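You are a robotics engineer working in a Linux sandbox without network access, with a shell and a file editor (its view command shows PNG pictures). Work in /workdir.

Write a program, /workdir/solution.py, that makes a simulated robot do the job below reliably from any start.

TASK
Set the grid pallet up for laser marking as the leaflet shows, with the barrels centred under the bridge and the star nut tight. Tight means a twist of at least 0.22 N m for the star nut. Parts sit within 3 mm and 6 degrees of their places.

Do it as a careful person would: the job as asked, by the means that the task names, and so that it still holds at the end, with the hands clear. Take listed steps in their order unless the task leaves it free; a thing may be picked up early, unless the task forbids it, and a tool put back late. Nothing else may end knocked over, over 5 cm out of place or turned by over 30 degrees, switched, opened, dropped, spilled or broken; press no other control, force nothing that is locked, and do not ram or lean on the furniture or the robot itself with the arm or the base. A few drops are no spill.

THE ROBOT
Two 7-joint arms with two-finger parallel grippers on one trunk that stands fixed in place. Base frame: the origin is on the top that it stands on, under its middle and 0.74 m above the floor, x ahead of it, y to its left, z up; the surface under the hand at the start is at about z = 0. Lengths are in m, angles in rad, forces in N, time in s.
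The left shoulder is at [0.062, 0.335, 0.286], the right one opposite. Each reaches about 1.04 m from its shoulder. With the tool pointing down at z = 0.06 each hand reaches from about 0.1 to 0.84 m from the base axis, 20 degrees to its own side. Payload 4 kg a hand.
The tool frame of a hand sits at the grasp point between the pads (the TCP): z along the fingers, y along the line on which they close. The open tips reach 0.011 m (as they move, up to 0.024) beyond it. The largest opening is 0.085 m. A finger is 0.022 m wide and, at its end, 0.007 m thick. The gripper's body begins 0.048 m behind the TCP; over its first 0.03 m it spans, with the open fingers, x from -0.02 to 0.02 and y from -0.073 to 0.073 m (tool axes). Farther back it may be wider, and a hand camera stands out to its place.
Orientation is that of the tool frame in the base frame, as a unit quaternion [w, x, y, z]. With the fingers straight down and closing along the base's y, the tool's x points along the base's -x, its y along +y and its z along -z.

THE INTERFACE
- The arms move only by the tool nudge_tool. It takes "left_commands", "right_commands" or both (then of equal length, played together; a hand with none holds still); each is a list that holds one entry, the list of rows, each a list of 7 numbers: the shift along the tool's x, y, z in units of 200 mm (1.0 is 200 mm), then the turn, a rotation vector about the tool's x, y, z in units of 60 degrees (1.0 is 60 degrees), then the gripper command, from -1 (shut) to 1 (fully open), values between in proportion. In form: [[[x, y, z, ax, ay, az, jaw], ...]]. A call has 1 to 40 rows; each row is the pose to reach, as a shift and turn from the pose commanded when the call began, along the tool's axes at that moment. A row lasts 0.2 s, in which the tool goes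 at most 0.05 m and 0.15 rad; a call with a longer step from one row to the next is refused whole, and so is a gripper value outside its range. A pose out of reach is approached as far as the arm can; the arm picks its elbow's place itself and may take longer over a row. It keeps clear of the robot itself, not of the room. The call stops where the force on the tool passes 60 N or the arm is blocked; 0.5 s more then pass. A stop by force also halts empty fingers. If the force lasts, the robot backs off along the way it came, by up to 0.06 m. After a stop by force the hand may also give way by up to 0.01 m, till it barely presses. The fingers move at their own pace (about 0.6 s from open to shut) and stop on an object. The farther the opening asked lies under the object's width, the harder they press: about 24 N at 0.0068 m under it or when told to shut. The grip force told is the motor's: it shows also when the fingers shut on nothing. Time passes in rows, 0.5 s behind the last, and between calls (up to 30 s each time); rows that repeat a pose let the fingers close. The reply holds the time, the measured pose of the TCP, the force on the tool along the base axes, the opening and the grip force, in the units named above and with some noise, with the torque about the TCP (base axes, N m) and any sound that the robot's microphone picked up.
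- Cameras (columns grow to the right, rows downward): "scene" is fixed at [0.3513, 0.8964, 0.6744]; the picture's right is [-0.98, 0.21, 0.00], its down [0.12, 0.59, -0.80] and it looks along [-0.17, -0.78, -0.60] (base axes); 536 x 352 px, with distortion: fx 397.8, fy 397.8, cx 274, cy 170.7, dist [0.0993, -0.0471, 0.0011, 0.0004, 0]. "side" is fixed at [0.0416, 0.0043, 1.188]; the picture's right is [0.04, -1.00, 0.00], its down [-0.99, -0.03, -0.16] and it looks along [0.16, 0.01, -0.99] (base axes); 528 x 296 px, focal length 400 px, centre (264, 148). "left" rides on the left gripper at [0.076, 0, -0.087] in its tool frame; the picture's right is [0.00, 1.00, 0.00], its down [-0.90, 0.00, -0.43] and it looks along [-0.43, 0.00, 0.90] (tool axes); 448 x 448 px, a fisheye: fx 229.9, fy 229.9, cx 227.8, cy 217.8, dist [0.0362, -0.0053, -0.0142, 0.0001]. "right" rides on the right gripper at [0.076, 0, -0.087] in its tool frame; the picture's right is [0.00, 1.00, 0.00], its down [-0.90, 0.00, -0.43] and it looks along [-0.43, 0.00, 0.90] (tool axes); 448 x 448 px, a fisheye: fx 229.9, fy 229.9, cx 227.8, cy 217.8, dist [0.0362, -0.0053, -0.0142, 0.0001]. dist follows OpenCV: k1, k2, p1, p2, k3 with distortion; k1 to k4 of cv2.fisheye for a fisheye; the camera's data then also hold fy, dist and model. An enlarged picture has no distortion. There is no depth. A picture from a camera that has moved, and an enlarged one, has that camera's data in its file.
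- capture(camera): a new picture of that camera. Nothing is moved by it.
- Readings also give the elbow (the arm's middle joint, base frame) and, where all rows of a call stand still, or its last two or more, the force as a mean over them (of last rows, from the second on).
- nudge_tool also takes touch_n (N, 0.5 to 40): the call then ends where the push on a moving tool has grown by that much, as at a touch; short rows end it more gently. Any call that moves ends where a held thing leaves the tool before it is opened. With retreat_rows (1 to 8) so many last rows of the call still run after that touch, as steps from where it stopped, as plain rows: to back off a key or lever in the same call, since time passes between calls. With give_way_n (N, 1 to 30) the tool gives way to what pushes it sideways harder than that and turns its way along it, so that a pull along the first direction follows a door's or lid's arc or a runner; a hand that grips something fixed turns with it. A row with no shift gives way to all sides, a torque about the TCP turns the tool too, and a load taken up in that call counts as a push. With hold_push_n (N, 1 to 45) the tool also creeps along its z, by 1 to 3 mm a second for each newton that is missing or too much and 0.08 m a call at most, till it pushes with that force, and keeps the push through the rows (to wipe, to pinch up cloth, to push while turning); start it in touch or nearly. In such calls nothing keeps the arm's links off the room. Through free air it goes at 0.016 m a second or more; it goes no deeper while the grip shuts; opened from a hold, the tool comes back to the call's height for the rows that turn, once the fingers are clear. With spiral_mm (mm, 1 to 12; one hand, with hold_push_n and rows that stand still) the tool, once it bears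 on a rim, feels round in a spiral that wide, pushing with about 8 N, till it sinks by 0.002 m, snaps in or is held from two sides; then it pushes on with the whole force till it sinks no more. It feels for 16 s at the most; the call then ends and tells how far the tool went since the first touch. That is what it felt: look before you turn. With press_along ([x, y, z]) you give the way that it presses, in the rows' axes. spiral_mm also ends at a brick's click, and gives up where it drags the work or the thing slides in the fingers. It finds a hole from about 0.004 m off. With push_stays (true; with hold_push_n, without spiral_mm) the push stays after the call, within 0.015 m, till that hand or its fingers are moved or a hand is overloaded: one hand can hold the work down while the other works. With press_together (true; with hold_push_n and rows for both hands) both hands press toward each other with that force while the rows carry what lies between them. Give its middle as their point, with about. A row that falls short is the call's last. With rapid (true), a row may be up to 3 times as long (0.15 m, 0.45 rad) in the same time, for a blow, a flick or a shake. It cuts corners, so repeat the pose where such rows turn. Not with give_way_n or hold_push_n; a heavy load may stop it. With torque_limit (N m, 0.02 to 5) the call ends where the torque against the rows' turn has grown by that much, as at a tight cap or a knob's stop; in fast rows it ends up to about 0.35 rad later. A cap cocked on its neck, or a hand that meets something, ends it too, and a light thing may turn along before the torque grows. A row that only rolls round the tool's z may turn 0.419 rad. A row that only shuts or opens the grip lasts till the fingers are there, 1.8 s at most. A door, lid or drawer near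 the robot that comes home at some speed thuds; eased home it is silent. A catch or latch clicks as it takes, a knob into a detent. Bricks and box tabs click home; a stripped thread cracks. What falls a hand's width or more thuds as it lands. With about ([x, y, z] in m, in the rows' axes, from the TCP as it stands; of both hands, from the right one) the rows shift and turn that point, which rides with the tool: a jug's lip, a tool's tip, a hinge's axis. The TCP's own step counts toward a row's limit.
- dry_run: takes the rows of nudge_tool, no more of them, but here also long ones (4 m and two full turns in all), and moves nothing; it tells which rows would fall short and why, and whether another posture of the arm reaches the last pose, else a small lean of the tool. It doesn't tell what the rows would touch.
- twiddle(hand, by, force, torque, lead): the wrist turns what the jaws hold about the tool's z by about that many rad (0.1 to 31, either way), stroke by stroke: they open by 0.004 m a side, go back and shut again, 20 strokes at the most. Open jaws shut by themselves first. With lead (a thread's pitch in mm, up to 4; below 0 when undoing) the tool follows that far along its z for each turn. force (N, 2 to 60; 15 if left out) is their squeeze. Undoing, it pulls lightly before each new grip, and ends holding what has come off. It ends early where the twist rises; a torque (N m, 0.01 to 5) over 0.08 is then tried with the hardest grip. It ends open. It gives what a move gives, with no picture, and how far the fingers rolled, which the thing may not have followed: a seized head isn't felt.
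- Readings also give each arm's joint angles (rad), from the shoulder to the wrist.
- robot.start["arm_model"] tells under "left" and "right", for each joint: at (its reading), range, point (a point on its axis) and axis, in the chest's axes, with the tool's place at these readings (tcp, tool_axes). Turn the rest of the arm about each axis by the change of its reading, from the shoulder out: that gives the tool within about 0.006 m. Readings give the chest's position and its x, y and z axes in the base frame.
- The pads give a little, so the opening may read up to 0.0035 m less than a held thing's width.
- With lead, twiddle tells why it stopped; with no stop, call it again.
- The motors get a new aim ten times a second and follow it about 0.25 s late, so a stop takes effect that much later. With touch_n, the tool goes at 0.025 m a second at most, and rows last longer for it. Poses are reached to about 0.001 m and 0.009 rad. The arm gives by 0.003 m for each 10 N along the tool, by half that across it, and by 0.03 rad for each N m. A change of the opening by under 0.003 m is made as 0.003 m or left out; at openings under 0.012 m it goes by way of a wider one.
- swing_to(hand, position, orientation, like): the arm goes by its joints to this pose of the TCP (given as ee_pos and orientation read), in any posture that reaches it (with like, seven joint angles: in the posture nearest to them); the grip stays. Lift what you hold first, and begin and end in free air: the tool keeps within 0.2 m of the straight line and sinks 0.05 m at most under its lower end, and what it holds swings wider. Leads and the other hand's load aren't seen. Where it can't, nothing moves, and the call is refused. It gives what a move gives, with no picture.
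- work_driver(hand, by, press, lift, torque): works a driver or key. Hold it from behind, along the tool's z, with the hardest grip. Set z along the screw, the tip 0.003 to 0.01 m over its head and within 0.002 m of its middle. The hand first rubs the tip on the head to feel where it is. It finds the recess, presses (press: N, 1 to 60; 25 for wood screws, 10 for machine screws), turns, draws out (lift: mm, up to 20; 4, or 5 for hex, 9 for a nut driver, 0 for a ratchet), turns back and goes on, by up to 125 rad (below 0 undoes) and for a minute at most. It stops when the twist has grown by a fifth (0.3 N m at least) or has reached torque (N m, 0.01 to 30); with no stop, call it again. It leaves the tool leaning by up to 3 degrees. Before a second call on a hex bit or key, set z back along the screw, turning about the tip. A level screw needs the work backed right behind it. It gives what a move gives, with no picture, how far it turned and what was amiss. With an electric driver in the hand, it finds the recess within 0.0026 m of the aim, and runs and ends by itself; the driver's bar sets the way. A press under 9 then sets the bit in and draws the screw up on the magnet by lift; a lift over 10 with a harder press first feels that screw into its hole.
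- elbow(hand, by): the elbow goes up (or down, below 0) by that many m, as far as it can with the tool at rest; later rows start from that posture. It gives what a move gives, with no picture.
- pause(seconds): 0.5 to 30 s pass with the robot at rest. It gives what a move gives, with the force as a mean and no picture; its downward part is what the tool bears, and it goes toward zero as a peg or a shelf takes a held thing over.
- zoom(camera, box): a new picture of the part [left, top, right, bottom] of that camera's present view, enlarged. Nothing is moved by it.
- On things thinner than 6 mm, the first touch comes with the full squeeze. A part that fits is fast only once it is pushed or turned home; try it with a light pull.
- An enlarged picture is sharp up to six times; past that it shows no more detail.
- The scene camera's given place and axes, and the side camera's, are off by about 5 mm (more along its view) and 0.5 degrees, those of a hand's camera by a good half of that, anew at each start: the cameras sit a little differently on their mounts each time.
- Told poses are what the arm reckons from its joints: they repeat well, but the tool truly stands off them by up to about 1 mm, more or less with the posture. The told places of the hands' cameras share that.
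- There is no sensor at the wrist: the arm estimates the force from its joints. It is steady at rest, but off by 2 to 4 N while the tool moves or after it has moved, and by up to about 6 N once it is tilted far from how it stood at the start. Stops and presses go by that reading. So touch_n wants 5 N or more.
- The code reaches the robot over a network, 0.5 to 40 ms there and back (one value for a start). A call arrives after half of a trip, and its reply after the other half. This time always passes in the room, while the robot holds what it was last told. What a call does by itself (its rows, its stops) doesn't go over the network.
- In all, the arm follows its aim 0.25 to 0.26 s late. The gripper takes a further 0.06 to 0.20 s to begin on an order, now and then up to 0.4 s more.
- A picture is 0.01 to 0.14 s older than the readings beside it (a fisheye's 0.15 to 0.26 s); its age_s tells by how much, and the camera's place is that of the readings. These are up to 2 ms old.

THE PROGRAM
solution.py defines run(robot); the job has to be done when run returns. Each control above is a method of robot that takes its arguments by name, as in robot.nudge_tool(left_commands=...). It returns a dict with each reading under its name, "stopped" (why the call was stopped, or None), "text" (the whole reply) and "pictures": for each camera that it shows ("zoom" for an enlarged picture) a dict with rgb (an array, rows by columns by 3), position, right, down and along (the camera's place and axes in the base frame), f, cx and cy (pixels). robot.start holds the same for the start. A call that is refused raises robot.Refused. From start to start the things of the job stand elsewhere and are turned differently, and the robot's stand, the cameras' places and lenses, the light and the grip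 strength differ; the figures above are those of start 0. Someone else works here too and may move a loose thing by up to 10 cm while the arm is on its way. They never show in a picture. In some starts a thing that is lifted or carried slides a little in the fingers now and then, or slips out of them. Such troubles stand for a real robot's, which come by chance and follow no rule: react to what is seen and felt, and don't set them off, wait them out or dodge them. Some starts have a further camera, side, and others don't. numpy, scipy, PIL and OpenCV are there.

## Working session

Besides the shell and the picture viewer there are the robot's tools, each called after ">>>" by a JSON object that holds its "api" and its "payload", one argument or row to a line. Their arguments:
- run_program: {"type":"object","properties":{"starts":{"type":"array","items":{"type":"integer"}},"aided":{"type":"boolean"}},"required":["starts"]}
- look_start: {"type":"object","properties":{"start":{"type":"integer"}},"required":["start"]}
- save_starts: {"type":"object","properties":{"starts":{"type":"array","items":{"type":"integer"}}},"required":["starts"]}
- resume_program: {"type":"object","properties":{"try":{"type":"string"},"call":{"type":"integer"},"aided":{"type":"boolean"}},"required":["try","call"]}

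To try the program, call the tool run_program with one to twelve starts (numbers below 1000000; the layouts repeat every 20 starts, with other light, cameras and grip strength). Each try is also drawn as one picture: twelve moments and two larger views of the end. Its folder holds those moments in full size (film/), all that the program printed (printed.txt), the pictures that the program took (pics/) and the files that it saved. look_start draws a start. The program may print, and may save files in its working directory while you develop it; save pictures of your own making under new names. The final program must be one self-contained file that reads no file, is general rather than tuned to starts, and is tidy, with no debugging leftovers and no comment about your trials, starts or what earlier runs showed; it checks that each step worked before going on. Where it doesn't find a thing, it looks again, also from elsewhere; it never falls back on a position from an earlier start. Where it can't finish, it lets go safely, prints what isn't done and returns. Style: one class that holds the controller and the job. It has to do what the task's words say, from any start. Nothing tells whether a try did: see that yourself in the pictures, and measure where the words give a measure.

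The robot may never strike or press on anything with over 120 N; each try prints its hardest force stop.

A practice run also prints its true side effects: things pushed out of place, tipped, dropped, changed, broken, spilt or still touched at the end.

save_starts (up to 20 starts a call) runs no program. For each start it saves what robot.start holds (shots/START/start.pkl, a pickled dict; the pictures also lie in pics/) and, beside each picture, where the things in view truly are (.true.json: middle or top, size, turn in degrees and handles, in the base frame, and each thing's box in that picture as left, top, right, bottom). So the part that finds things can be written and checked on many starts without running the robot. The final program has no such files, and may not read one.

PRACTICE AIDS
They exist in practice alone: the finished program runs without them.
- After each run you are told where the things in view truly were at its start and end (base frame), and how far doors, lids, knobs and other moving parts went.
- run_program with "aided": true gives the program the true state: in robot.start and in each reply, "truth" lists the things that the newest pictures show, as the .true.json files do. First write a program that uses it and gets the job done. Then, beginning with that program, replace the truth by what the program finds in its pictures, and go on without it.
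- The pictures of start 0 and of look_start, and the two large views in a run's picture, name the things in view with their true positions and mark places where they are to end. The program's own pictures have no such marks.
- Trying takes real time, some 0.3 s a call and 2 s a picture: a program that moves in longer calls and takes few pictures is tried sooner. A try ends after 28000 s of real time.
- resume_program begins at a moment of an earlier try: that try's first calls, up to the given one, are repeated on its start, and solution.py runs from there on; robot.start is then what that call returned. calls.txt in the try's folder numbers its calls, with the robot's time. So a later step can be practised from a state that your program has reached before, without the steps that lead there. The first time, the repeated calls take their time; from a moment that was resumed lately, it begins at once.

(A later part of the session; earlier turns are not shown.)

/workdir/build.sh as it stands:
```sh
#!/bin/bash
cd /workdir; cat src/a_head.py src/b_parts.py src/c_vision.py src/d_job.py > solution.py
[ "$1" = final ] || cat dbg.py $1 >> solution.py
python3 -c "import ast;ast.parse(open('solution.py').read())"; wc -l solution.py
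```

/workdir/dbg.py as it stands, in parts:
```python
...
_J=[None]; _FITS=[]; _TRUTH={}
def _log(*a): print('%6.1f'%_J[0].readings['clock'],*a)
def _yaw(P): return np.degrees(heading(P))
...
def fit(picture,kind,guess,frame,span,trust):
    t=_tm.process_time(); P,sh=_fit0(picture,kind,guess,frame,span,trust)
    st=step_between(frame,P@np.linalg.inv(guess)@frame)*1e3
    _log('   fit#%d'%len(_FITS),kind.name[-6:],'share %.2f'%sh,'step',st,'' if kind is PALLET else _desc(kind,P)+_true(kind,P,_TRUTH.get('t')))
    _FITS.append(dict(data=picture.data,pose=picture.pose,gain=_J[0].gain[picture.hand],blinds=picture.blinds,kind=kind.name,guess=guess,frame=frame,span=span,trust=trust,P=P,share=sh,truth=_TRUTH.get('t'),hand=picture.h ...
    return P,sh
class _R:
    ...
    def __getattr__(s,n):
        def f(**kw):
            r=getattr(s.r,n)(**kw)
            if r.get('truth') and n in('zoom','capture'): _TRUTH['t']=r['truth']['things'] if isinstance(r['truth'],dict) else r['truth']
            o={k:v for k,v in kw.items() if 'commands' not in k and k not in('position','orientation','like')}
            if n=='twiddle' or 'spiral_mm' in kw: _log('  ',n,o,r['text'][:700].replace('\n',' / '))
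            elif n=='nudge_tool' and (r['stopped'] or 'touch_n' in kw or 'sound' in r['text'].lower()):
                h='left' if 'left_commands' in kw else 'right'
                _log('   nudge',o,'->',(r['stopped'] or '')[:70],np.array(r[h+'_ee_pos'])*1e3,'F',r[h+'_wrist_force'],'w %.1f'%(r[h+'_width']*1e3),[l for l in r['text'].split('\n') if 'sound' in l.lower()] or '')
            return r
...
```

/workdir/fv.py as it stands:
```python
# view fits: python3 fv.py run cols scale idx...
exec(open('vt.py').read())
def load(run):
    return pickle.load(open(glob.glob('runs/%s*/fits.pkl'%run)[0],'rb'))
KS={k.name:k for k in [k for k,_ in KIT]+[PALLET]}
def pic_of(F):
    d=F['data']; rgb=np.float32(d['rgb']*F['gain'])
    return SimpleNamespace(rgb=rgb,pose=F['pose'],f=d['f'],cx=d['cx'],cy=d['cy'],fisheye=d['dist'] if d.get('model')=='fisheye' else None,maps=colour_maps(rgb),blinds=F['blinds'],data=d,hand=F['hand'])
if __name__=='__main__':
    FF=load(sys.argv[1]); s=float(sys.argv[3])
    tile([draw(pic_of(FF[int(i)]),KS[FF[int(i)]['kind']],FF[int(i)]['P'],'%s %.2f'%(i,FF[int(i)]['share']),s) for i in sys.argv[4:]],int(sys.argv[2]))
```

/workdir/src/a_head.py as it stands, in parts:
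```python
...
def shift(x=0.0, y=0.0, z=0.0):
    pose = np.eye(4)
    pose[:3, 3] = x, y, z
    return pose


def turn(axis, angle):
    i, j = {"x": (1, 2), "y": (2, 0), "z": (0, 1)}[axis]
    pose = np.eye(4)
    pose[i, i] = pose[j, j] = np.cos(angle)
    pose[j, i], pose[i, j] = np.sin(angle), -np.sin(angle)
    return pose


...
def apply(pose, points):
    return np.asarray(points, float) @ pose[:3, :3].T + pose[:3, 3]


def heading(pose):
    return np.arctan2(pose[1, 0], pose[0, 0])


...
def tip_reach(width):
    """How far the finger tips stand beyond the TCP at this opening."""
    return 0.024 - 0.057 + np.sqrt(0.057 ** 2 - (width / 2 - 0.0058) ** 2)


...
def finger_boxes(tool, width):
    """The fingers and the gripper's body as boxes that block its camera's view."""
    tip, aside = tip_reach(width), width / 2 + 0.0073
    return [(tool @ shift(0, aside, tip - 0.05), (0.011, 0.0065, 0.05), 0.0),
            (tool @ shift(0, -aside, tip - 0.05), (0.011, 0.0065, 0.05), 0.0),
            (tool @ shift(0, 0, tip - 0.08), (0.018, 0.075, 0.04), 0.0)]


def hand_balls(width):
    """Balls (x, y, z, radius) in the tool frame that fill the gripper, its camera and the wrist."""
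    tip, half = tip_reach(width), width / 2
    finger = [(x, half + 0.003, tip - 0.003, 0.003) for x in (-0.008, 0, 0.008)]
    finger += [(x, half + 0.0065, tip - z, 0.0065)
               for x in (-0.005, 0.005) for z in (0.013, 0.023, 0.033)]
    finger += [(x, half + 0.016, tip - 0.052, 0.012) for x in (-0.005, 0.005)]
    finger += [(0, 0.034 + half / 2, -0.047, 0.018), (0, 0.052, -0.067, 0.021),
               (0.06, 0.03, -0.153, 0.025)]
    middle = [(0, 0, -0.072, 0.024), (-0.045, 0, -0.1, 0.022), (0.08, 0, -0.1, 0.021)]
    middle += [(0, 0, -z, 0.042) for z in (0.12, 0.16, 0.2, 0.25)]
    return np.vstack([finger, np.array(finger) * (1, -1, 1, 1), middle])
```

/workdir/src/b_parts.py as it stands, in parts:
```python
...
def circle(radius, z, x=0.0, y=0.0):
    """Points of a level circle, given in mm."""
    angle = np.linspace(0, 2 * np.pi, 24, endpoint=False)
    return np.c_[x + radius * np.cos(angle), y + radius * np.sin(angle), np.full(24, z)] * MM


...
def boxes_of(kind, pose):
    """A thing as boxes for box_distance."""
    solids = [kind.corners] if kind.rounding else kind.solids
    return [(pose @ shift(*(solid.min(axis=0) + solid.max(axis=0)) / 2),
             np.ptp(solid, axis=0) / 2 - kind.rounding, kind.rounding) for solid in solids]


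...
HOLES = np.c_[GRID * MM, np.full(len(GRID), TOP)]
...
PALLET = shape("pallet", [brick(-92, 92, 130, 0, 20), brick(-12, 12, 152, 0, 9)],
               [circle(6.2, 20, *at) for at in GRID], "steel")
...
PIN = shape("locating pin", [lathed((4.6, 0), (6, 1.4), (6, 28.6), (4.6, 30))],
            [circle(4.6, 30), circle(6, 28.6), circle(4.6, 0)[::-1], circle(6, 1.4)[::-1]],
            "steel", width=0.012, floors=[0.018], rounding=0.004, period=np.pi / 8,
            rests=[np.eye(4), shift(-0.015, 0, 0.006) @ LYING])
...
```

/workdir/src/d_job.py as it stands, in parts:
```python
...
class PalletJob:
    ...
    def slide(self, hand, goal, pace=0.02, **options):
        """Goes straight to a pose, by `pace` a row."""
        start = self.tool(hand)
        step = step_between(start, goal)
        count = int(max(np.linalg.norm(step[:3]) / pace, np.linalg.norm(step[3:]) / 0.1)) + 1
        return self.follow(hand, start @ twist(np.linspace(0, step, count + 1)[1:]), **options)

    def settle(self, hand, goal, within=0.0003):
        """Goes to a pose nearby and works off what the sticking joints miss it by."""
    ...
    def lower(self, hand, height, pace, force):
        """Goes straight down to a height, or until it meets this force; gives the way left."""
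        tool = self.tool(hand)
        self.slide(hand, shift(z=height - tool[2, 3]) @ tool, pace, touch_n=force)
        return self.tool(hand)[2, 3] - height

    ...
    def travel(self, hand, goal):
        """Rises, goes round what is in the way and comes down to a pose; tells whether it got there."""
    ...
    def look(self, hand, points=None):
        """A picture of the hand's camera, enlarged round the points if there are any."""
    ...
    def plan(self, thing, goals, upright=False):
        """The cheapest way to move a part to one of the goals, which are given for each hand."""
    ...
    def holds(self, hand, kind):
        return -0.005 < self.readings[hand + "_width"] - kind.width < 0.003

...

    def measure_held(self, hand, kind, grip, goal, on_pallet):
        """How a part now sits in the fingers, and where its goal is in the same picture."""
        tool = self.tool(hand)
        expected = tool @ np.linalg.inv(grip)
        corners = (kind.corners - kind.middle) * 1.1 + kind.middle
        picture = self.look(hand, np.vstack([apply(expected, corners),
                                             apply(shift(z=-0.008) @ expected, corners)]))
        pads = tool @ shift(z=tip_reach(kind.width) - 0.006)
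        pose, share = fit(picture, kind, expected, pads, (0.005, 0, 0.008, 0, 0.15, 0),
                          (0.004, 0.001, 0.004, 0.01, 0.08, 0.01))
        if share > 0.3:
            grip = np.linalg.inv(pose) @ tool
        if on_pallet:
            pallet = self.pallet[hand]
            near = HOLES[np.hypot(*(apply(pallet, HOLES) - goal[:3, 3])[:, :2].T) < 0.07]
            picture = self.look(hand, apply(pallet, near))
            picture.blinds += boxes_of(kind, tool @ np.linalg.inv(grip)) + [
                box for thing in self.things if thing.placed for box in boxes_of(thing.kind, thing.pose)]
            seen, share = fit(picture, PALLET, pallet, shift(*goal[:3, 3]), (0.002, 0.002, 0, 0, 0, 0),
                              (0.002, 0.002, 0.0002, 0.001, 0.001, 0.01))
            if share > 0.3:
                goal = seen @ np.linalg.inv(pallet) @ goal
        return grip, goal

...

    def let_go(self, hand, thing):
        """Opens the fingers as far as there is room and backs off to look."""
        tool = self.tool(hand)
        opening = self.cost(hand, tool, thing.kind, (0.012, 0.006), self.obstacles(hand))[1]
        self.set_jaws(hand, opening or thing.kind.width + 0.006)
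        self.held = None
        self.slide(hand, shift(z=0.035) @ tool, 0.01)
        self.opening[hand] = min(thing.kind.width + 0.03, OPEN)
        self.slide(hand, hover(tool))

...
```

View /workdir/m.png

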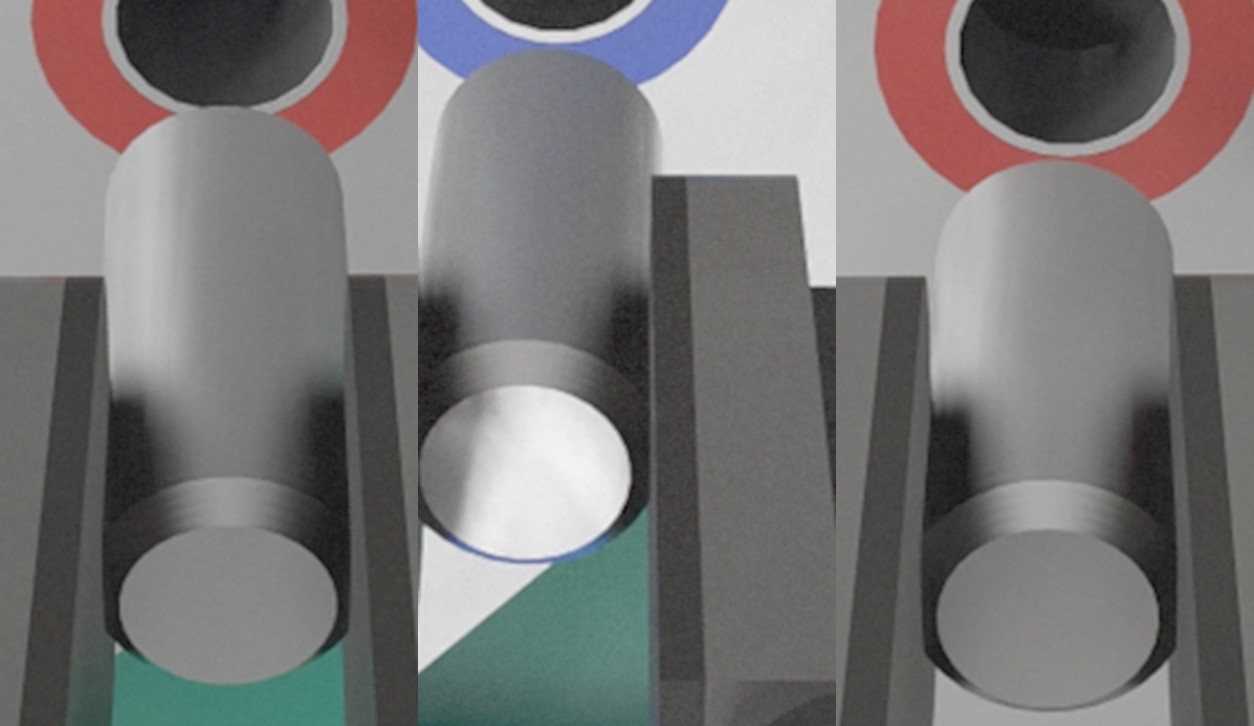

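```bash
cd /workdir && python3 - <<'E'
s=open('src/a_head.py').read()
a=s.index('    tip, aside = tip_reach(width), width / 2 + 0.0073'); b=s.index('def hand_balls')
s=s[:a]+'''    tip, half = tip_reach(width), width / 2
    boxes = [(tool @ shift(z=-0.075), (0.02, 0.073, 0.027), 0.0)]
    for side in (1, -1):
        boxes += [(tool @ shift(0, side * (half + 0.007), tip - 0.04), (0.011, 0.0065, 0.04), 0.0),
                  (tool @ shift(0, side * (half + 0.025), tip - 0.06), (0.018, 0.02, 0.02), 0.0)]
    return boxes


'''+s[b:]
open('src/a_head.py','w').write(s)
s=open('src/b_parts.py').read()
s=s.replace("(4.6, ","(4.65, ").replace('''[circle(4.65, 30), circle(6, 28.6), circle(4.65, 0)[::-1], circle(6, 1.4)[::-1]],''','''[circle(4.65, 30), circle(6, 28.6), circle(4.65, 0)[::-1], circle(6, 1.4)[::-1]],''')
open('src/b_parts.py','w').write(s)
s=open('src/d_job.py').read()
a=s.index('    def measure_held'); b=s.index('    def let_go')
s=s[:a]+'''    def measure_grip(self, hand, kind, grip, along, down, tilt):
        """How a held part sits in the fingers; it may have moved along the bench, down and by a tilt."""
        tool = self.tool(hand)
        expected = tool @ np.linalg.inv(grip)
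        corners = (kind.corners - kind.middle) * 1.1 + kind.middle
        picture = self.look(hand, np.vstack([apply(expected, corners),
                                             apply(shift(z=-down) @ expected, corners)]))
        pads = shift(*apply(tool, (0, 0, tip_reach(kind.width) - 0.006))) @ turn("z", heading(tool))
        span = np.array([along, 0.001, down, 0, tilt, 0])
        pose, share = fit(picture, kind, expected, pads, span,
                          span + (0.0001, 0, 0.0001, 0.002, 0.002, 0.005))
        return np.linalg.inv(pose) @ tool if share > 0.3 else grip

    def measure_goal(self, hand, kind, grip, goal):
        """Where a goal on the pallet is, by the holes that the camera sees round the held part."""
        pallet = self.pallet[hand]
        near = HOLES[np.hypot(*(apply(pallet, HOLES) - goal[:3, 3])[:, :2].T) < 0.07]
        picture = self.look(hand, apply(pallet, near))
        picture.blinds += boxes_of(kind, self.tool(hand) @ np.linalg.inv(grip))
        picture.blinds += [box for thing in self.things if thing.placed
                           for box in boxes_of(thing.kind, thing.pose)]
        seen, share = fit(picture, PALLET, pallet, shift(*goal[:3, 3]), (0.002, 0.002, 0, 0, 0, 0),
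                          (0.002, 0.002, 0.0002, 0.001, 0.001, 0.01))
        return seen @ np.linalg.inv(pallet) @ goal if share > 0.3 else goal

    def set_down(self, plan, thing, entry):
        """Carries the held part over its goal and lowers it by touch; tells whether it got there.

        `entry` is the height over the goal at which the part meets what it goes into or onto.
        """
        hand, kind = plan.hand, thing.kind
        grip = self.measure_grip(hand, kind, plan.grip, 0.003, 0, 0)
        self.slide(hand, shift(z=0.03) @ self.tool(hand), 0.008)
        if self.holds(hand, kind):
            self.travel(hand, shift(z=entry + 0.02) @ plan.goal @ grip)
        for attempt in range(3):
            if not self.holds(hand, kind):
                return False
            grip = self.measure_grip(hand, kind, grip, 0 if kind is PIN else 0.004, 0.008, 0.15)
            goal = self.measure_goal(hand, kind, grip, plan.goal) if plan.final else plan.goal
            seat = goal @ grip
            self.settle(hand, shift(z=entry + 0.004) @ seat)
            if self.lower(hand, seat[2, 3] - 0.003, 0.002, 6) < 0.0055:
                thing.pose, plan.grip = goal, grip
                return self.holds(hand, kind)
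            self.slide(hand, shift(z=entry + 0.02) @ seat, 0.008)
        raise RuntimeError(f"the {kind.name} does not go into its place")

'''+s[b:]
open('src/d_job.py','w').write(s)
E
./build.sh
```

```text
1099 solution.py
```

>>> {"api": "run_program", "payload": {
  "starts": [0],
  "aided": true
}}

```text
start 0: the program ran to its end; ended at 182 s after 114 calls; force stops 0; side effects: mp pin is still touched; picture: runs/012_start0/film.png
truly, at the start (base frame, m): locating pin middle [0.221, 0.047, 0.015], turned -160.0 degrees; locating pin middle [0.436, 0.275, 0.015], turned 73.0 degrees; locating pin middle [0.163, 0.281, 0.015], turned 158.0 degrees; locating pin middle [0.208, 0.235, 0.015], turned 168.0 degrees; sensor barrel middle [0.29, -0.347, 0.018], turned -90.0 degrees; sensor barrel middle [0.29, -0.399, 0.018], turned -90.0 degrees; plate nest middle [0.236, 0.137, 0.013], turned -140.0 degrees; vee block middle [0.378, 0.402, 0.014], turned -146.0 degrees; blank tag middle [0.293, -0.259, 0.016], turned -87.0 degrees; clamp bridge middle [0.457, -0.39, 0.01], turned -16.0 degrees; star nut middle [0.146, -0.192, 0.013], turned 39.0 degrees; leaflet middle [0.608, -0.025, 0.133], turned -92.0 degrees
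truly, at the end (base frame, m): locating pin middle [0.38, 0.018, 0.026], turned -71.0 degrees; locating pin middle [0.436, 0.275, 0.015], turned 73.0 degrees; locating pin middle [0.196, -0.597, 0.291], turned 72.0 degrees; locating pin middle [0.208, 0.235, 0.015], turned 168.0 degrees; sensor barrel middle [0.29, -0.347, 0.018], turned -90.0 degrees; sensor barrel middle [0.29, -0.399, 0.018], turned -90.0 degrees; plate nest middle [0.236, 0.137, 0.013], turned -140.0 degrees; vee block middle [0.378, 0.402, 0.014], turned -146.0 degrees; blank tag middle [0.293, -0.259, 0.016], turned -87.0 degrees; clamp bridge middle [0.457, -0.39, 0.01], turned -16.0 degrees; star nut middle [0.146, -0.192, 0.013], turned 39.0 degrees
touch_n': 6} -> stopped in row 9 (right hand): the force on the tool changed by as muc [391.5  21.6  55. ] F [-0.9, 3.0, 3.4] w 0.0 
 126.9    lower left 5.7
 131.0 parts bl[380 401  14] ne[238 135  13] ta[ 292 -258   15] nu[ 146 -190   12] ba[ 290 -344   18] ba[ 290 -396   18] br[ 458 -388    9] pi[162 281  15] pi[208 235  15] pi[436 275  15] pi[376 141  15]
 131.0 LOST locating pin
 131.0   plan locating pin cost 0.9 right lean 0.12 open 32 grip [-0.8  2.  43.1] q7 0.9 0.0 t 0.4
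 135.5    fit#10 ng pin share 0.68 step [ 1.8 -0.  -0.  -0.1  0.3 -0. ] [164.6 281.8  15. ] yaw -90.0 tilt 0.0| true [163. 281.  15.] yaw 158.0 tilt 0
 135.5   plan locating pin cost 0.7 right lean 0.12 open 32 grip [-0.8  2.  43.1] q7 0.9 0.0 t 0.3
 137.7    settle [-0.   0.4 -0.4 -2.8  6.  -3.2]
 137.7    nudge {'touch_n': 8} ->  [166.5 282.5  42.8] F [-1.8, -0.3, 0.6] w 32.4 
 139.6    lower left -0.3
 140.9    jaws 0.0 -> 11.9 N 23.6
 141.9    fit#11 ng pin share 0.52 step [ 0.6  0.2 -0.1 -1.9  0.8 -0. ] [165.4 282.   16. ] yaw -90.0 tilt 0.1| true [163. 282.  15.] yaw 158.0 tilt 1
 148.3    fit#12 ng pin share 0.54 step [ 0.  -0.9  0.  -1.2 -4.4 -0.2] [391.4  20.7  55.9] yaw -67.3 tilt 0.5| true [390.  20.  55.] yaw -179.0 tilt 1
 149.4    fit#13 pallet share 0.86 step [ 0.5 -0.7  0.1  0.   0.1  0.3] 
 154.0    settle [-0.2  0.4 -0.8 -1.  -4.1 -1. ]
 154.0    nudge {'touch_n': 6} -> stopped in row 9 (right hand): the force on the tool changed by as muc [391.7  21.7  55.2] F [-2.1, -0.6, 4.0] w 11.9 
 156.3    lower left 7.2
 158.7    fit#14 ng pin share 0.33 step [ -0.    1.1   4.8  -0.3 -17.6   0.1] [391.   20.8  59.4] yaw -67.4 tilt 0.9| true [391.  21.  73.] yaw 180.0 tilt 8
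 159.8    fit#15 pallet share 0.87 step [ 0.4 -0.6  0.2  0.1  0.2  0.2] 
 163.0    settle [-0.2 -0.3 -0.5  1.9  3.2 -3. ]
 163.0    nudge {'touch_n': 6} -> stopped in row 7 (right hand): the force on the tool changed by as muc [392.5  21.7  55.2] F [-1.2, -1.2, 2.5] w 11.9 
 165.0    lower left 12.0
 167.1    fit#16 ng pin share 0.37 step [  0.   -0.1   3.4   0.6 100.1  -0.2] [391.   19.5  58.1] yaw -67.3 tilt 5.9| true [392.  20.  69.] yaw 180.0 tilt 9
 168.2    fit#17 pallet share 0.88 step [ 0.2 -0.6  0.2  0.   0.2 -0. ] 
 171.5    settle [-0.  -0.1 -0.4  1.4 -0.8  1.8]
 171.5    nudge {'touch_n': 6} -> stopped in row 5 (right hand): the force on the tool changed by as muc [391.1  20.5  55.4] F [-0.5, 1.9, 2.8] w 11.9 
 173.0    lower left 15.3
Not done: the locating pin does not go into its place
```

```bash
cd /workdir && sed -n 8,22p runs/012*/printed.txt | cut -c1-220; tail -32 runs/012*/calls.txt | head -0; python3 fv.py 012 4 0.8 7 8 9 11 12 13 14 16
```

```text
  88.5   plan locating pin cost 0.6 right lean -0.00 open 32 grip [ 0.  0. 42.] q7 2.3 0.0 t 0.5
 106.3    fit#6 ng pin share 0.72 step [ 0.9  0.5  0.1  0.  -0.3 -0. ] [221.7  48.3  15.1] yaw -90.0 tilt 0.0| true [221.  47.  15.] yaw -160.0 tilt 0
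 106.3   plan locating pin cost 0.2 right lean -0.00 open 32 grip [-0.  0. 42.] q7 2.3 0.0 t 0.2
 109.0    settle [ 0.   0.1 -0.3  1.7 -1.1 -2.9]
 109.0    nudge {'touch_n': 8} ->  [222.1  48.6  42.5] F [0.7, 2.1, 1.8] w 31.6 
 111.2    lower left 0.4
 112.3    jaws 0.0 -> 11.9 N 23.4
 113.3    fit#7 ng pin share 0.61 step [-0.3  1.3 -0.   0.3 -0.2  0.1] [222.8  49.1  15. ] yaw -90.0 tilt 0.0| true [222.  48.  15.] yaw -160.0 tilt 2
 120.9    fit#8 ng pin share 0.53 step [  0.   -1.3  -1.8  -0.6 -55.6  -0.3] [391.8  20.6  54.1] yaw 22.6 tilt 3.4| true [392.  22.  56.] yaw -57.0 tilt 1
 122.0    fit#9 pallet share 0.93 step [ 0.4 -0.6  0.2  0.   0.   0.7] 
 122.0    nudge {} -> stopped in row 2 (right hand): the held thing left the tool; the comma [391.8  21.3  67.6] F [-0.3, 0.3, 1.0] w 0.0 
 124.6    settle [ 0.2 -0.2  0.8  1.3  0.6 -3.6]
 124.6    nudge {'touch_n': 6} -> stopped in row 9 (right hand): the force on the tool changed by as muc [391.5  21.6  55. ] F [-0.9, 3.0, 3.4] w 0.0 
 126.9    lower left 5.7
 131.0 parts bl[380 401  14] ne[238 135  13] ta[ 292 -258   15] nu[ 146 -190   12] ba[ 290 -344   18] ba[ 290 -396   18] br[ 458 -388    9] pi[162 281  15] pi[208 235  15] pi[436 275  15] pi[376 141  15]
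```

View /workdir/m.png

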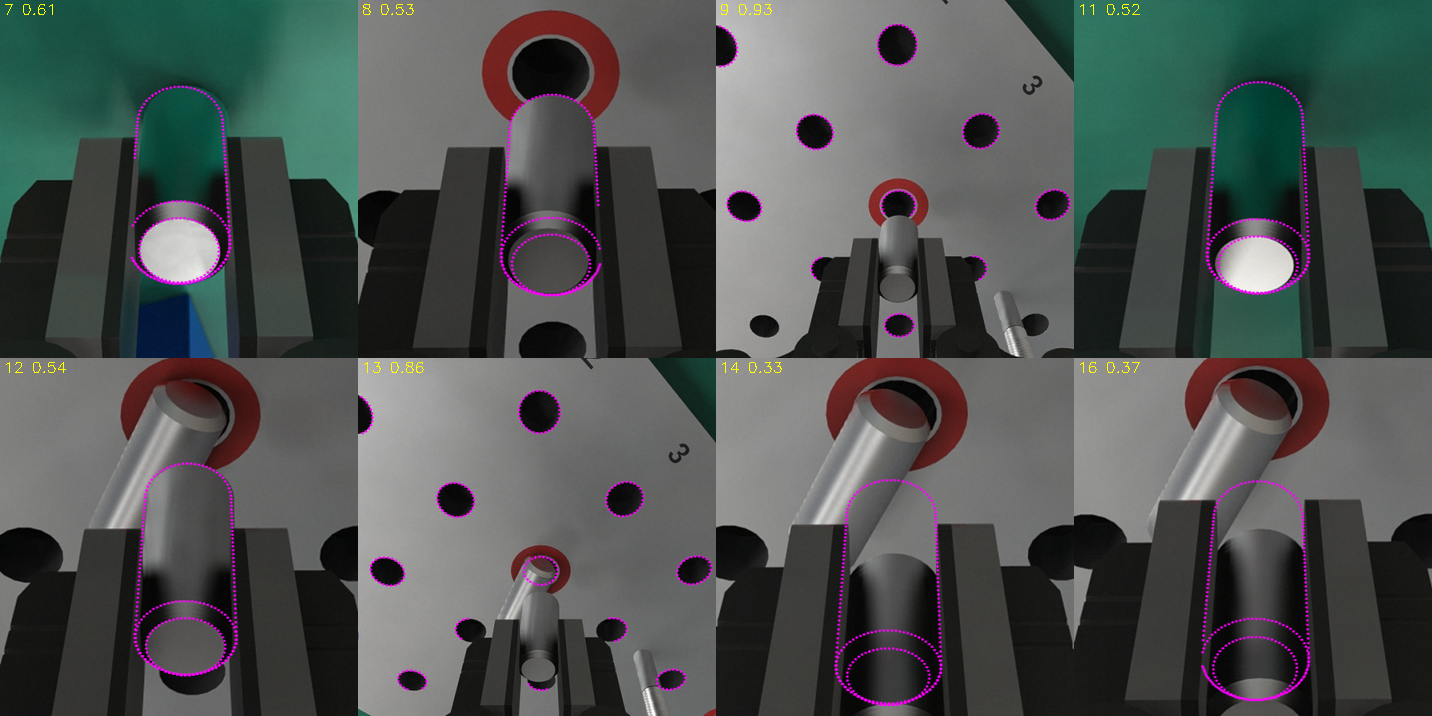

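```bash
cd /workdir && python3 - <<'E'
s=open('dbg.py').read()
s=s.replace("def _log(*a): print('%6.1f'%_J[0].readings['clock'],*a)","_F=open('log.txt','w')\ndef _log(*a): print('%6.1f'%_J[0].readings['clock'],*a,file=_F,flush=True)")
s=s.replace("(r['stopped'] or '')[:70]","(r['stopped'] or '').replace('stopped in ','').replace('the force on the tool changed by as much as was asked','TOUCH').split(';')[0]")
open('dbg.py','w').write(s)
E
./build.sh
```

```text
1100 solution.py
```

>>> {"api": "run_program", "payload": {
  "starts": [1,5,16],
  "aided": true
}}

```text
start 1: the program ran to its end; ended at 184 s after 116 calls; force stops 0; side effects: mp pin is still touched; picture: runs/013_start1/film.png
truly, at the start (base frame, m): locating pin middle [0.206, 0.264, 0.015], turned -1.0 degrees; locating pin middle [0.143, 0.051, 0.015], turned -96.0 degrees; locating pin middle [0.235, 0.11, 0.015], turned -45.0 degrees; locating pin middle [0.344, 0.23, 0.015], turned -105.0 degrees; sensor barrel middle [0.29, -0.347, 0.018], turned -90.0 degrees; sensor barrel middle [0.29, -0.399, 0.018], turned -90.0 degrees; plate nest middle [0.4, 0.477, 0.013], turned 84.0 degrees; vee block middle [0.478, 0.333, 0.014], turned 25.0 degrees; blank tag middle [0.29, -0.253, 0.016], turned -90.0 degrees; clamp bridge middle [0.21, -0.1, 0.01], turned -99.0 degrees; star nut middle [0.515, -0.38, 0.013], turned 163.0 degrees; leaflet middle [0.606, 0.023, 0.133], turned -84.0 degrees
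truly, at the end (base frame, m): locating pin middle [0.197, -0.598, 0.273], turned -109.0 degrees; locating pin middle [0.143, 0.051, 0.015], turned -96.0 degrees; locating pin middle [0.39, 0.02, 0.023], turned 8.0 degrees; sensor barrel middle [0.29, -0.347, 0.018], turned -90.0 degrees; sensor barrel middle [0.29, -0.399, 0.018], turned -90.0 degrees; plate nest middle [0.4, 0.477, 0.013], turned 84.0 degrees; vee block middle [0.478, 0.333, 0.014], turned 25.0 degrees; blank tag middle [0.29, -0.253, 0.016], turned -90.0 degrees; clamp bridge middle [0.21, -0.1, 0.01], turned -99.0 degrees; star nut middle [0.515, -0.38, 0.013], turned 163.0 degrees
Not done: the locating pin does not go into its place

start 5: the program ran to its end; ended at 618 s after 368 calls; force stops 0; side effects: none; picture: runs/013_start5/film.png
truly, at the start (base frame, m): locating pin middle [0.159, 0.211, 0.015], turned 159.0 degrees; locating pin middle [0.423, 0.171, 0.015], turned -138.0 degrees; locating pin middle [0.207, 0.379, 0.015], turned -129.0 degrees; locating pin middle [0.161, 0.122, 0.015], turned -19.0 degrees; sensor barrel middle [0.29, -0.347, 0.018], turned -90.0 degrees; sensor barrel middle [0.29, -0.399, 0.018], turned -90.0 degrees; plate nest middle [0.331, 0.253, 0.013], turned -106.0 degrees; vee block middle [0.47, 0.288, 0.014], turned -56.0 degrees; blank tag middle [0.289, -0.261, 0.016], turned -88.0 degrees; clamp bridge middle [0.192, -0.469, 0.01], turned -40.0 degrees; star nut middle [0.418, -0.25, 0.013], turned 52.0 degrees; leaflet middle [0.62, -0.057, 0.133], turned -91.0 degrees
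truly, at the end (base frame, m): locating pin middle [0.39, -0.1, 0.023], turned 163.0 degrees; locating pin middle [0.39, 0.02, 0.023], turned -71.0 degrees; locating pin middle [0.31, -0.02, 0.023], turned -61.0 degrees; locating pin middle [0.31, 0.06, 0.023], turned -41.0 degrees; sensor barrel middle [0.395, -0.071, 0.053], turned -90.0 degrees; sensor barrel middle [0.395, -0.011, 0.053], turned -90.0 degrees; plate nest middle [0.31, 0.019, 0.033], turned -90.0 degrees; vee block middle [0.39, -0.041, 0.034], turned 90.0 degrees; blank tag middle [0.31, 0.019, 0.044], turned -90.0 degrees; clamp bridge middle [0.39, -0.04, 0.062], turned 90.0 degrees; star nut middle [0.39, -0.04, 0.089], turned 82.0 degrees

start 16: the program ran to its end; ended at 153 s after 87 calls; force stops 0; side effects: mp pin is still touched; picture: runs/013_start16/film.png
truly, at the start (base frame, m): locating pin middle [0.271, 0.218, 0.015], turned -58.0 degrees; locating pin middle [0.192, 0.342, 0.015], turned 131.0 degrees; locating pin middle [0.243, 0.054, 0.015], turned -96.0 degrees; locating pin middle [0.155, 0.119, 0.015], turned 41.0 degrees; sensor barrel middle [0.29, -0.297, 0.018], turned -90.0 degrees; sensor barrel middle [0.29, -0.349, 0.018], turned -90.0 degrees; plate nest middle [0.406, 0.352, 0.013], turned -141.0 degrees; vee block middle [0.574, 0.342, 0.014], turned -70.0 degrees; blank tag middle [0.285, -0.204, 0.016], turned -89.0 degrees; clamp bridge middle [0.418, -0.29, 0.01], turned -148.0 degrees; star nut middle [0.409, -0.104, 0.013], turned -12.0 degrees; leaflet middle [0.614, 0.02, 0.133], turned -90.0 degrees
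truly, at the end (base frame, m): locating pin middle [0.271, 0.218, 0.015], turned -58.0 degrees; locating pin middle [0.192, 0.342, 0.015], turned 131.0 degrees; locating pin middle [0.243, 0.054, 0.015], turned -96.0 degrees; locating pin middle [0.197, -0.598, 0.273], turned 45.0 degrees; sensor barrel middle [0.29, -0.297, 0.018], turned -90.0 degrees; sensor barrel middle [0.29, -0.349, 0.018], turned -90.0 degrees; plate nest middle [0.406, 0.352, 0.013], turned -141.0 degrees; vee block middle [0.574, 0.342, 0.014], turned -70.0 degrees; blank tag middle [0.285, -0.204, 0.016], turned -89.0 degrees; clamp bridge middle [0.418, -0.29, 0.01], turned -148.0 degrees; star nut middle [0.409, -0.104, 0.013], turned -12.0 degrees
Not done: the locating pin does not go into its place
```

```bash
cd /workdir && cat > lg.sh <<'E'
#!/bin/bash
# lg.sh run from to
f=$(ls /workdir/runs/$1/log.txt); awk -v a=${2:-0} -v b=${3:-99999} '$1+0>=a && $1+0<=b' $f | grep -v -E "settle|jaws|lower left" | sed -E "s/ +/ /g; s/\[ /[/g; s/\{'touch_n': ([0-9]+)\}/t\1/; s/ \((left|right) hand\)//; s/ t [0-9.]+$//" | cut -c1-${4:-210}
E
chmod +x lg.sh; ./lg.sh 013_start5 245 999 | grep -v -E "pallet share|t8 ->"
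```

```text
 251.5 fit#28 block share 0.81 step [-1.2 0.3 -0.2 0.3 0.1 58.6] [471.1 288.4 13.8] yaw -55.6 tilt 0.0| true [470. 288. 14.] yaw -56.0 tilt 0
 251.5 plan vee block cost 0.9 left lean -0.00 open 60 grip [-0. 0. 27.2] q7 -2.3 0.7
 259.2 fit#29 block share 0.79 step [-0.4 -2.2 -0. 0.1 0.5 3.4] [472.9 289.4 13.9] yaw -55.6 tilt 0.6| true [471. 289. 14.] yaw -56.0 tilt 0
 269.3 fit#30 block share 0.78 step [-0.2 1.3 -0.1 -0. 2.7 -4.9] [390.8 -39.1 117.9] yaw 90.3 tilt 0.3| true [392. -40. 118.] yaw 90.0 tilt 0
 272.4 nudge t6 -> row 36: TOUCH [390.2 -40.4 47.1] F [-1.1, 0.6, -0.6] w 39.9 
 285.3 fit#32 block share 0.79 step [0.2 -0.5 -0.2 -0.3 0. 7. ] [390. -40.1 33.9] yaw 90.8 tilt 0.0| true [390. -41. 34.] yaw 91.0 tilt 0
 285.3 PUT vee block cpu 1
 285.3 plan plate nest cost 1.0 right lean -0.00 open 57 grip [0. 0. 27.5] q7 -0.2 -0.6
 299.9 fit#33 e nest share 0.75 step [-2.5 -0.7 0.1 -0.2 0.2 -7.6] [331.9 251.3 13.3] yaw 73.9 tilt 0.0| true [331. 253. 13.] yaw -106.0 tilt 0
 299.9 plan plate nest cost 0.4 right lean -0.00 open 57 grip [-0. 0. 27.4] q7 -0.2 -0.6
 307.3 fit#34 e nest share 0.66 step [0.4 -1.2 0. 0.1 0.3 2.8] [332.9 251.5 13.4] yaw 74.1 tilt 0.0| true [332. 253. 13.] yaw -106.0 tilt 0
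 313.1 fit#35 e nest share 0.74 step [0. -0.2 0.6 0.1 1.2 1.5] [310.5 18.1 72.2] yaw 90.4 tilt 0.2| true [309. 19. 72.] yaw -90.0 tilt 0
 317.7 nudge t6 -> row 13: TOUCH [310.3 17.6 47.6] F [0.9, -0.5, -0.5] w 38.0 
 325.2 fit#37 e nest share 0.80 step [-0.4 -1. 0.1 -0.6 0.1 -0.3] [310.8 18.1 33.3] yaw 90.4 tilt 0.0| true [310. 19. 33.] yaw -90.0 tilt 0
 325.2 PUT plate nest cpu 1
 325.2 plan blank tag cost 1.4 left lean -0.00 open 70 grip [0. 0. 15.7] q7 0.4 0.7
 340.0 fit#38 nk tag share 0.76 step [-2.1 3. 0.3 0.7 -0. 34. ] [288.3 -260.9 15.8] yaw -88.1 tilt 0.0| true [289. -261. 16.] yaw -88.0 tilt 0
 340.0 plan blank tag cost 0.8 left lean -0.00 open 70 grip [-0. 0. 15.6] q7 0.3 0.7
 346.4 fit#39 nk tag share 0.87 step [-0.2 -0.5 0. 0.2 -1.9 -0.5] [287.7 -260.7 15.7] yaw -87.9 tilt 0.2| true [288. -261. 16.] yaw -88.0 tilt 0
 352.3 fit#40 nk tag share 0.93 step [-0.1 -0.1 -0.5 0.1 -2.5 0.6] [309.2 20.4 67.7] yaw -89.3 tilt 0.2| true [310. 20. 68.] yaw -90.0 tilt 0
 363.3 nudge t6 -> [310. 19.6 58.3] F [-1.9, 2.0, 4.2] w 50.2 
 370.0 fit#42 nk tag share 0.95 step [0.4 0.1 -0.1 0.1 0. 1.1] [309.9 20.6 43.5] yaw -89.6 tilt 0.0| true [310. 19. 44.] yaw -90.0 tilt 0
 370.0 PUT blank tag cpu 1
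 370.0 plan sensor barrel cost 3.3 right lean 0.25 open 38 grip [22.4 -0. 21.9] q7 -0.1 0.4
 380.3 fit#43 barrel share 0.59 step [-1.2 0.8 -0. 0. -0.1 -113.2] [289.2 -349.1 18. ] yaw 0.4 tilt 0.0| true [290. -347. 18.] yaw -90.0 tilt 90
 380.3 plan sensor barrel cost 3.1 right lean 0.25 open 38 grip [22.4 0. 21.9] q7 -0.0 0.4
 387.0 fit#44 barrel share 0.38 step [2.8 -1.5 0. -0. 0.6 12.8] [291.9 -349. 18.5] yaw 0.6 tilt 0.2| true [290. -348. 18.] yaw -90.0 tilt 90
 392.9 fit#45 barrel share 0.67 step [-6.7 -0.8 -4.5 0. 26.1 -1.1] [382.9 -70.6 71.5] yaw 0.5 tilt 1.6| true [388. -69. 76.] yaw -90.0 tilt 90
 396.7 nudge t6 -> [416.9 -70.3 76.2] F [-0.2, -0.4, -0.4] w 17.9 
 402.8 fit#47 barrel share 0.60 step [4.6 -0.7 -0.1 0. -0.1 7.7] [394.5 -72.7 53. ] yaw 0.9 tilt 0.0| true [395. -71. 53.] yaw -90.0 tilt 90
 402.8 PUT sensor barrel cpu 2
 402.8 plan sensor barrel cost 3.3 right lean 0.25 open 38 grip [22.4 0. 21.9] q7 -0.1 0.5
 407.5 fit#48 barrel share 0.67 step [-1.2 -1.3 -0. -0. -0.1 128.7] [289.1 -401.2 18. ] yaw 0.5 tilt 0.0| true [290. -399. 18.] yaw -90.0 tilt 90
 407.5 plan sensor barrel cost 3.2 right lean 0.25 open 38 grip [22.4 0. 21.9] q7 -0.1 0.5
 414.8 fit#49 barrel share 0.45 step [-0.7 -1.5 -0. -0. -0.2 -4.2] [288.3 -402. 18.2] yaw 0.2 tilt 0.1| true [290. -400. 18.] yaw -91.0 tilt 91
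 421.3 fit#50 barrel share 0.66 step [-3.4 -0.2 -4. -0. 17.8 0.4] [388. -11.8 74.2] yaw 0.2 tilt 0.9| true [393. -10. 79.] yaw -91.0 tilt 91
 427.4 nudge t6 -> [416.4 -10.3 76.3] F [1.0, 0.8, -0.2] w 17.9 
 433.4 fit#52 barrel share 0.62 step [4.4 -0.7 -0. 0. -0.1 6.3] [394.4 -12.6 53. ] yaw 0.8 tilt 0.0| true [395. -11. 53.] yaw -90.0 tilt 90
 433.4 PUT sensor barrel cpu 1
 433.4 plan clamp bridge cost 2.4 right lean 0.25 open 40 grip [4.4 0. 32.8] q7 -0.0 -0.6
 439.4 fit#53 bridge share 0.84 step [-1.4 1. -0.1 -0.8 -0.9 9.7] [190.9 -470.9 9.4] yaw -39.4 tilt 0.1| true [192. -469. 10.] yaw -40.0 tilt 0
 439.4 plan clamp bridge cost 2.1 right lean 0.25 open 40 grip [4.4 -0. 32.8] q7 -0.0 -0.6
 446.8 fit#54 bridge share 0.81 step [-0.1 -1.5 -0. 0. 1.7 2.5] [190.1 -472. 9.5] yaw -39.3 tilt 0.1| true [191. -470. 10.] yaw -40.0 tilt 0
 454.5 fit#55 bridge share 0.89 step [-2. 0.6 -0.4 0. 3.2 -0.4] [388.8 -43.3 107.6] yaw 90.6 tilt 0.5| true [388. -41. 108.] yaw 90.0 tilt 1
 456.8 nudge t6 -> row 15: TOUCH [390.5 -35.4 85.6] F [1.6, 0.8, 1.4] w 20.1 
 465.0 fit#57 bridge share 0.88 step [0. 0.4 -0.2 1.1 0.1 4.2] [391.1 -41.1 62.5] yaw 90.6 tilt 0.1| true [390. -40. 62.] yaw 90.0 tilt 0
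 465.0 PUT clamp bridge cpu 1
 465.0 plan star nut cost 0.3 right lean -0.00 open 54 grip [0. 0. 31.8] q7 -1.7 0.2
 468.9 fit#58 ar nut share 0.76 step [0.7 -1.9 -0.1 -0.2 0.1 40.7] [419.1 -251.8 12.4] yaw -7.7 tilt 0.0| true [418. -250. 13.] yaw 52.0 tilt 0
 468.9 plan star nut cost 0.1 right lean -0.00 open 54 grip [-0. -0. 31.8] q7 -1.7 0.2
 477.3 plan star nut cost 0.2 right lean -0.00 open 54 grip [-0. -0. 31.8] q7 -1.7 0.2
 479.4 fit#59 ar nut share 0.00 step [-0. 0. 0. -0. -0. 0.] [419.1 -251.8 12.4] yaw -7.7 tilt 0.0| true [398. -343. 13.] yaw 47.0 tilt 0
 482.1 parts nu[399 -341 12]
 482.1 LOST star nut
 482.1 plan star nut cost 0.3 right lean -0.00 open 54 grip [0. 0. 31.8] q7 -2.0 0.2
 485.1 fit#60 ar nut share 0.78 step [0.4 -3.3 -0.1 -0.2 0. -36.3] [399.4 -345.1 12.4] yaw -12.1 tilt 0.0| true [398. -343. 13.] yaw 47.0 tilt 0
 485.1 plan star nut cost 0.3 right lean -0.00 open 54 grip [0. -0. 31.8] q7 -1.9 0.2
 491.6 fit#61 ar nut share 0.43 step [1.2 -0.6 0. -0.5 -0.1 -1.9] [400.1 -344.6 12.4] yaw -12.2 tilt 0.0| true [399. -343. 13.] yaw 48.0 tilt 1
 498.0 fit#62 ar nut share 0.56 step [0.5 -1.4 -3.8 -0.1 -139.8 1.2] [392.4 -41.7 113.6] yaw -89.3 tilt 8.3| true [392. -40. 114.] yaw -29.0 tilt 2
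 501.2 nudge t6 -> [391.5 -39.7 118.2] F [1.3, 1.2, -0.5] w 34.6 
 502.6 twiddle {'hand': 'right', 'by': 31, 'torque': 0.33, 'lead': 1.25} clock: 568.1 / left_ee_pos: [0.1955, 0.5963, 0.3019] / left_orientation: [-0.002, 0.852, 0.523, 0.001] / left_wrist_force: [-1.2, 0.0, -1
 568.1 twiddle {'hand': 'right', 'by': 31, 'torque': 0.33, 'lead': 1.25} clock: 593.7 / left_ee_pos: [0.1955, 0.5963, 0.3019] / left_orientation: [-0.002, 0.852, 0.523, 0.001] / left_wrist_force: [-1.3, 0.1, -1
 593.7 twiddle {'hand': 'right', 'by': 31, 'torque': 0.33, 'lead': 1.25} clock: 595.8 / left_ee_pos: [0.1955, 0.5963, 0.3019] / left_orientation: [-0.002, 0.852, 0.523, 0.001] / left_wrist_force: [-1.3, 0.2, -1
 595.8 twiddle {'hand': 'right', 'by': 31, 'torque': 0.33, 'lead': 1.25} clock: 597.8 / left_ee_pos: [0.1955, 0.5963, 0.3019] / left_orientation: [-0.002, 0.852, 0.523, 0.001] / left_wrist_force: [-1.3, 0.1, -1
 597.8 twiddle {'hand': 'right', 'by': 31, 'torque': 0.33, 'lead': 1.25} clock: 599.8 / left_ee_pos: [0.1955, 0.5963, 0.3019] / left_orientation: [-0.002, 0.852, 0.523, 0.001] / left_wrist_force: [-1.3, 0.0, -1
 599.8 twiddle {'hand': 'right', 'by': 31, 'torque': 0.33, 'lead': 1.25} clock: 601.8 / left_ee_pos: [0.1955, 0.5963, 0.3019] / left_orientation: [-0.002, 0.852, 0.523, 0.001] / left_wrist_force: [-1.3, 0.0, -1
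 601.8 twiddle {'hand': 'right', 'by': 31, 'torque': 0.33, 'lead': 1.25} clock: 603.8 / left_ee_pos: [0.1955, 0.5963, 0.3019] / left_orientation: [-0.002, 0.852, 0.523, 0.001] / left_wrist_force: [-1.2, 0.1, -1
 603.8 twiddle {'hand': 'right', 'by': 31, 'torque': 0.33, 'lead': 1.25} clock: 605.8 / left_ee_pos: [0.1955, 0.5963, 0.3019] / left_orientation: [-0.002, 0.852, 0.523, 0.001] / left_wrist_force: [-1.3, 0.2, -1
 610.4 fit#64 ar nut share 0.36 step [2. -0.8 -0.1 0. 0.1 -126.6] [392.7 -42.4 97.4] yaw -96.9 tilt 0.0| true [390. -40. 89.] yaw 82.0 tilt 0
 610.4 PUT star nut cpu 2
```

```bash
cd /workdir && ./lg.sh 013_start1 125 | grep -v -E "t8 ->"; ./lg.sh 013_start16 95 | grep -v -E "t8 ->"
```

```text
 125.0 nudge t6 -> row 10: TOUCH [390.5 20.1 49.9] F [-0.3, 1.0, 1.8] w 11.8 
 132.2 fit#10 ng pin share 0.57 step [-0.5 -0.1 0. -0.1 0. -0. ] [389.3 18. 23.2] yaw 22.2 tilt 0.0| true [390. 20. 23.] yaw 8.0 tilt 0
 132.2 PUT locating pin cpu 1
 132.2 plan locating pin cost 0.4 right lean -0.00 open 32 grip [0. 0. 42.] q7 0.5 -0.2
 136.9 fit#11 ng pin share 0.68 step [-1.1 -1.1 0. -0.2 0.1 0. ] [206. 262.6 15. ] yaw -90.0 tilt 0.0| true [206. 264. 15.] yaw -1.0 tilt 0
 136.9 plan locating pin cost 0.3 right lean -0.00 open 32 grip [0. -0. 42.] q7 0.5 -0.2
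 143.4 fit#12 ng pin share 0.57 step [-0. -1. 0. -0.2 -0.1 0.1] [206.5 261.5 14.8] yaw -90.0 tilt 0.1| true [207. 264. 15.] yaw -1.0 tilt 1
 150.2 fit#13 ng pin share 0.62 step [0. 0.4 -0.3 0.4 12.7 -0.1] [388.5 -100.8 53.9] yaw -90.4 tilt 0.8| true [389. -98. 54.] yaw -2.0 tilt 1
 151.2 fit#14 pallet share 0.94 step [0.3 -0.4 0.2 0.2 0.1 0.4] 
 153.1 nudge t6 -> row 6: TOUCH [389.4 -100.9 60.2] F [-0.9, -0.8, 0.7] w 11.8 
 156.9 fit#15 ng pin share 0.64 step [0. -0.1 -0.4 0.1 4.1 0.1] [390. -101.7 55.3] yaw -90.1 tilt 0.2| true [391. -99. 56.] yaw -1.0 tilt 1
 158.0 fit#16 pallet share 0.93 step [0.6 -0.3 0.3 0.2 0.1 0.3] 
 164.9 nudge t6 -> row 7: TOUCH [389.7 -100.8 60.6] F [-0.5, 1.3, 0.6] w 11.8 
 168.8 fit#17 ng pin share 0.68 step [0. 0.1 0.1 0. -21. 0.3] [389.9 -101.1 55.5] yaw -90.0 tilt 1.0| true [390. -99. 56.] yaw -1.0 tilt 1
 169.9 fit#18 pallet share 0.94 step [0.6 -0. 0.2 0.2 0.1 0.5] 
 173.9 nudge t6 -> row 6: TOUCH [389.9 -100.2 60.5] F [0.0, 0.8, 1.9] w 11.8 
 107.7 fit#6 ng pin share 0.70 step [-0.3 0.1 0. 0.4 -1. -0. ] [155.5 119.3 15. ] yaw -90.0 tilt 0.1| true [155. 119. 15.] yaw 41.0 tilt 0
 107.7 plan locating pin cost 0.3 right lean -0.00 open 32 grip [-0. 0. 42.] q7 2.5 0.1
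 115.9 fit#7 ng pin share 0.69 step [-0.3 -0.3 0. -0.1 -0.6 -0.1] [155. 119.5 14.9] yaw -90.0 tilt 0.1| true [155. 119. 15.] yaw 41.0 tilt 0
 123.5 fit#8 ng pin share 0.56 step [0. 0.3 -0.4 -0.3 32.4 0.1] [390.1 70.2 54.9] yaw 22.2 tilt 1.9| true [391. 71. 56.] yaw 153.0 tilt 0
 124.6 fit#9 pallet share 0.97 step [0. 0.2 0.1 -0. -0.1 0. ] 
 125.7 nudge t6 -> row 6: TOUCH [390.7 70. 62.1] F [0.4, -0.4, 1.7] w 12.0 
 129.6 fit#10 ng pin share 0.56 step [0. 0.4 -0.7 -0.3 0.4 0.1] [390.1 70.3 54.2] yaw 22.2 tilt 0.1| true [391. 71. 55.] yaw 153.0 tilt 2
 130.7 fit#11 pallet share 0.97 step [-0.1 0.1 0.1 -0. -0.1 -0. ] 
 133.4 nudge t6 -> row 6: TOUCH [390.8 70. 61.8] F [-0.1, 0.1, 2.7] w 12.0 
 137.3 fit#12 ng pin share 0.56 step [0. -0.2 -0.1 -0.4 -2.2 -0.1] [391. 69.8 55.1] yaw 22.8 tilt 0.3| true [391. 71. 56.] yaw 153.0 tilt 2
 138.4 fit#13 pallet share 0.97 step [0.1 0.1 0. -0. -0.1 0.3] 
 142.1 nudge t6 -> row 6: TOUCH [391.1 69.4 62. ] F [0.9, 0.1, 1.0] w 12.0 
```

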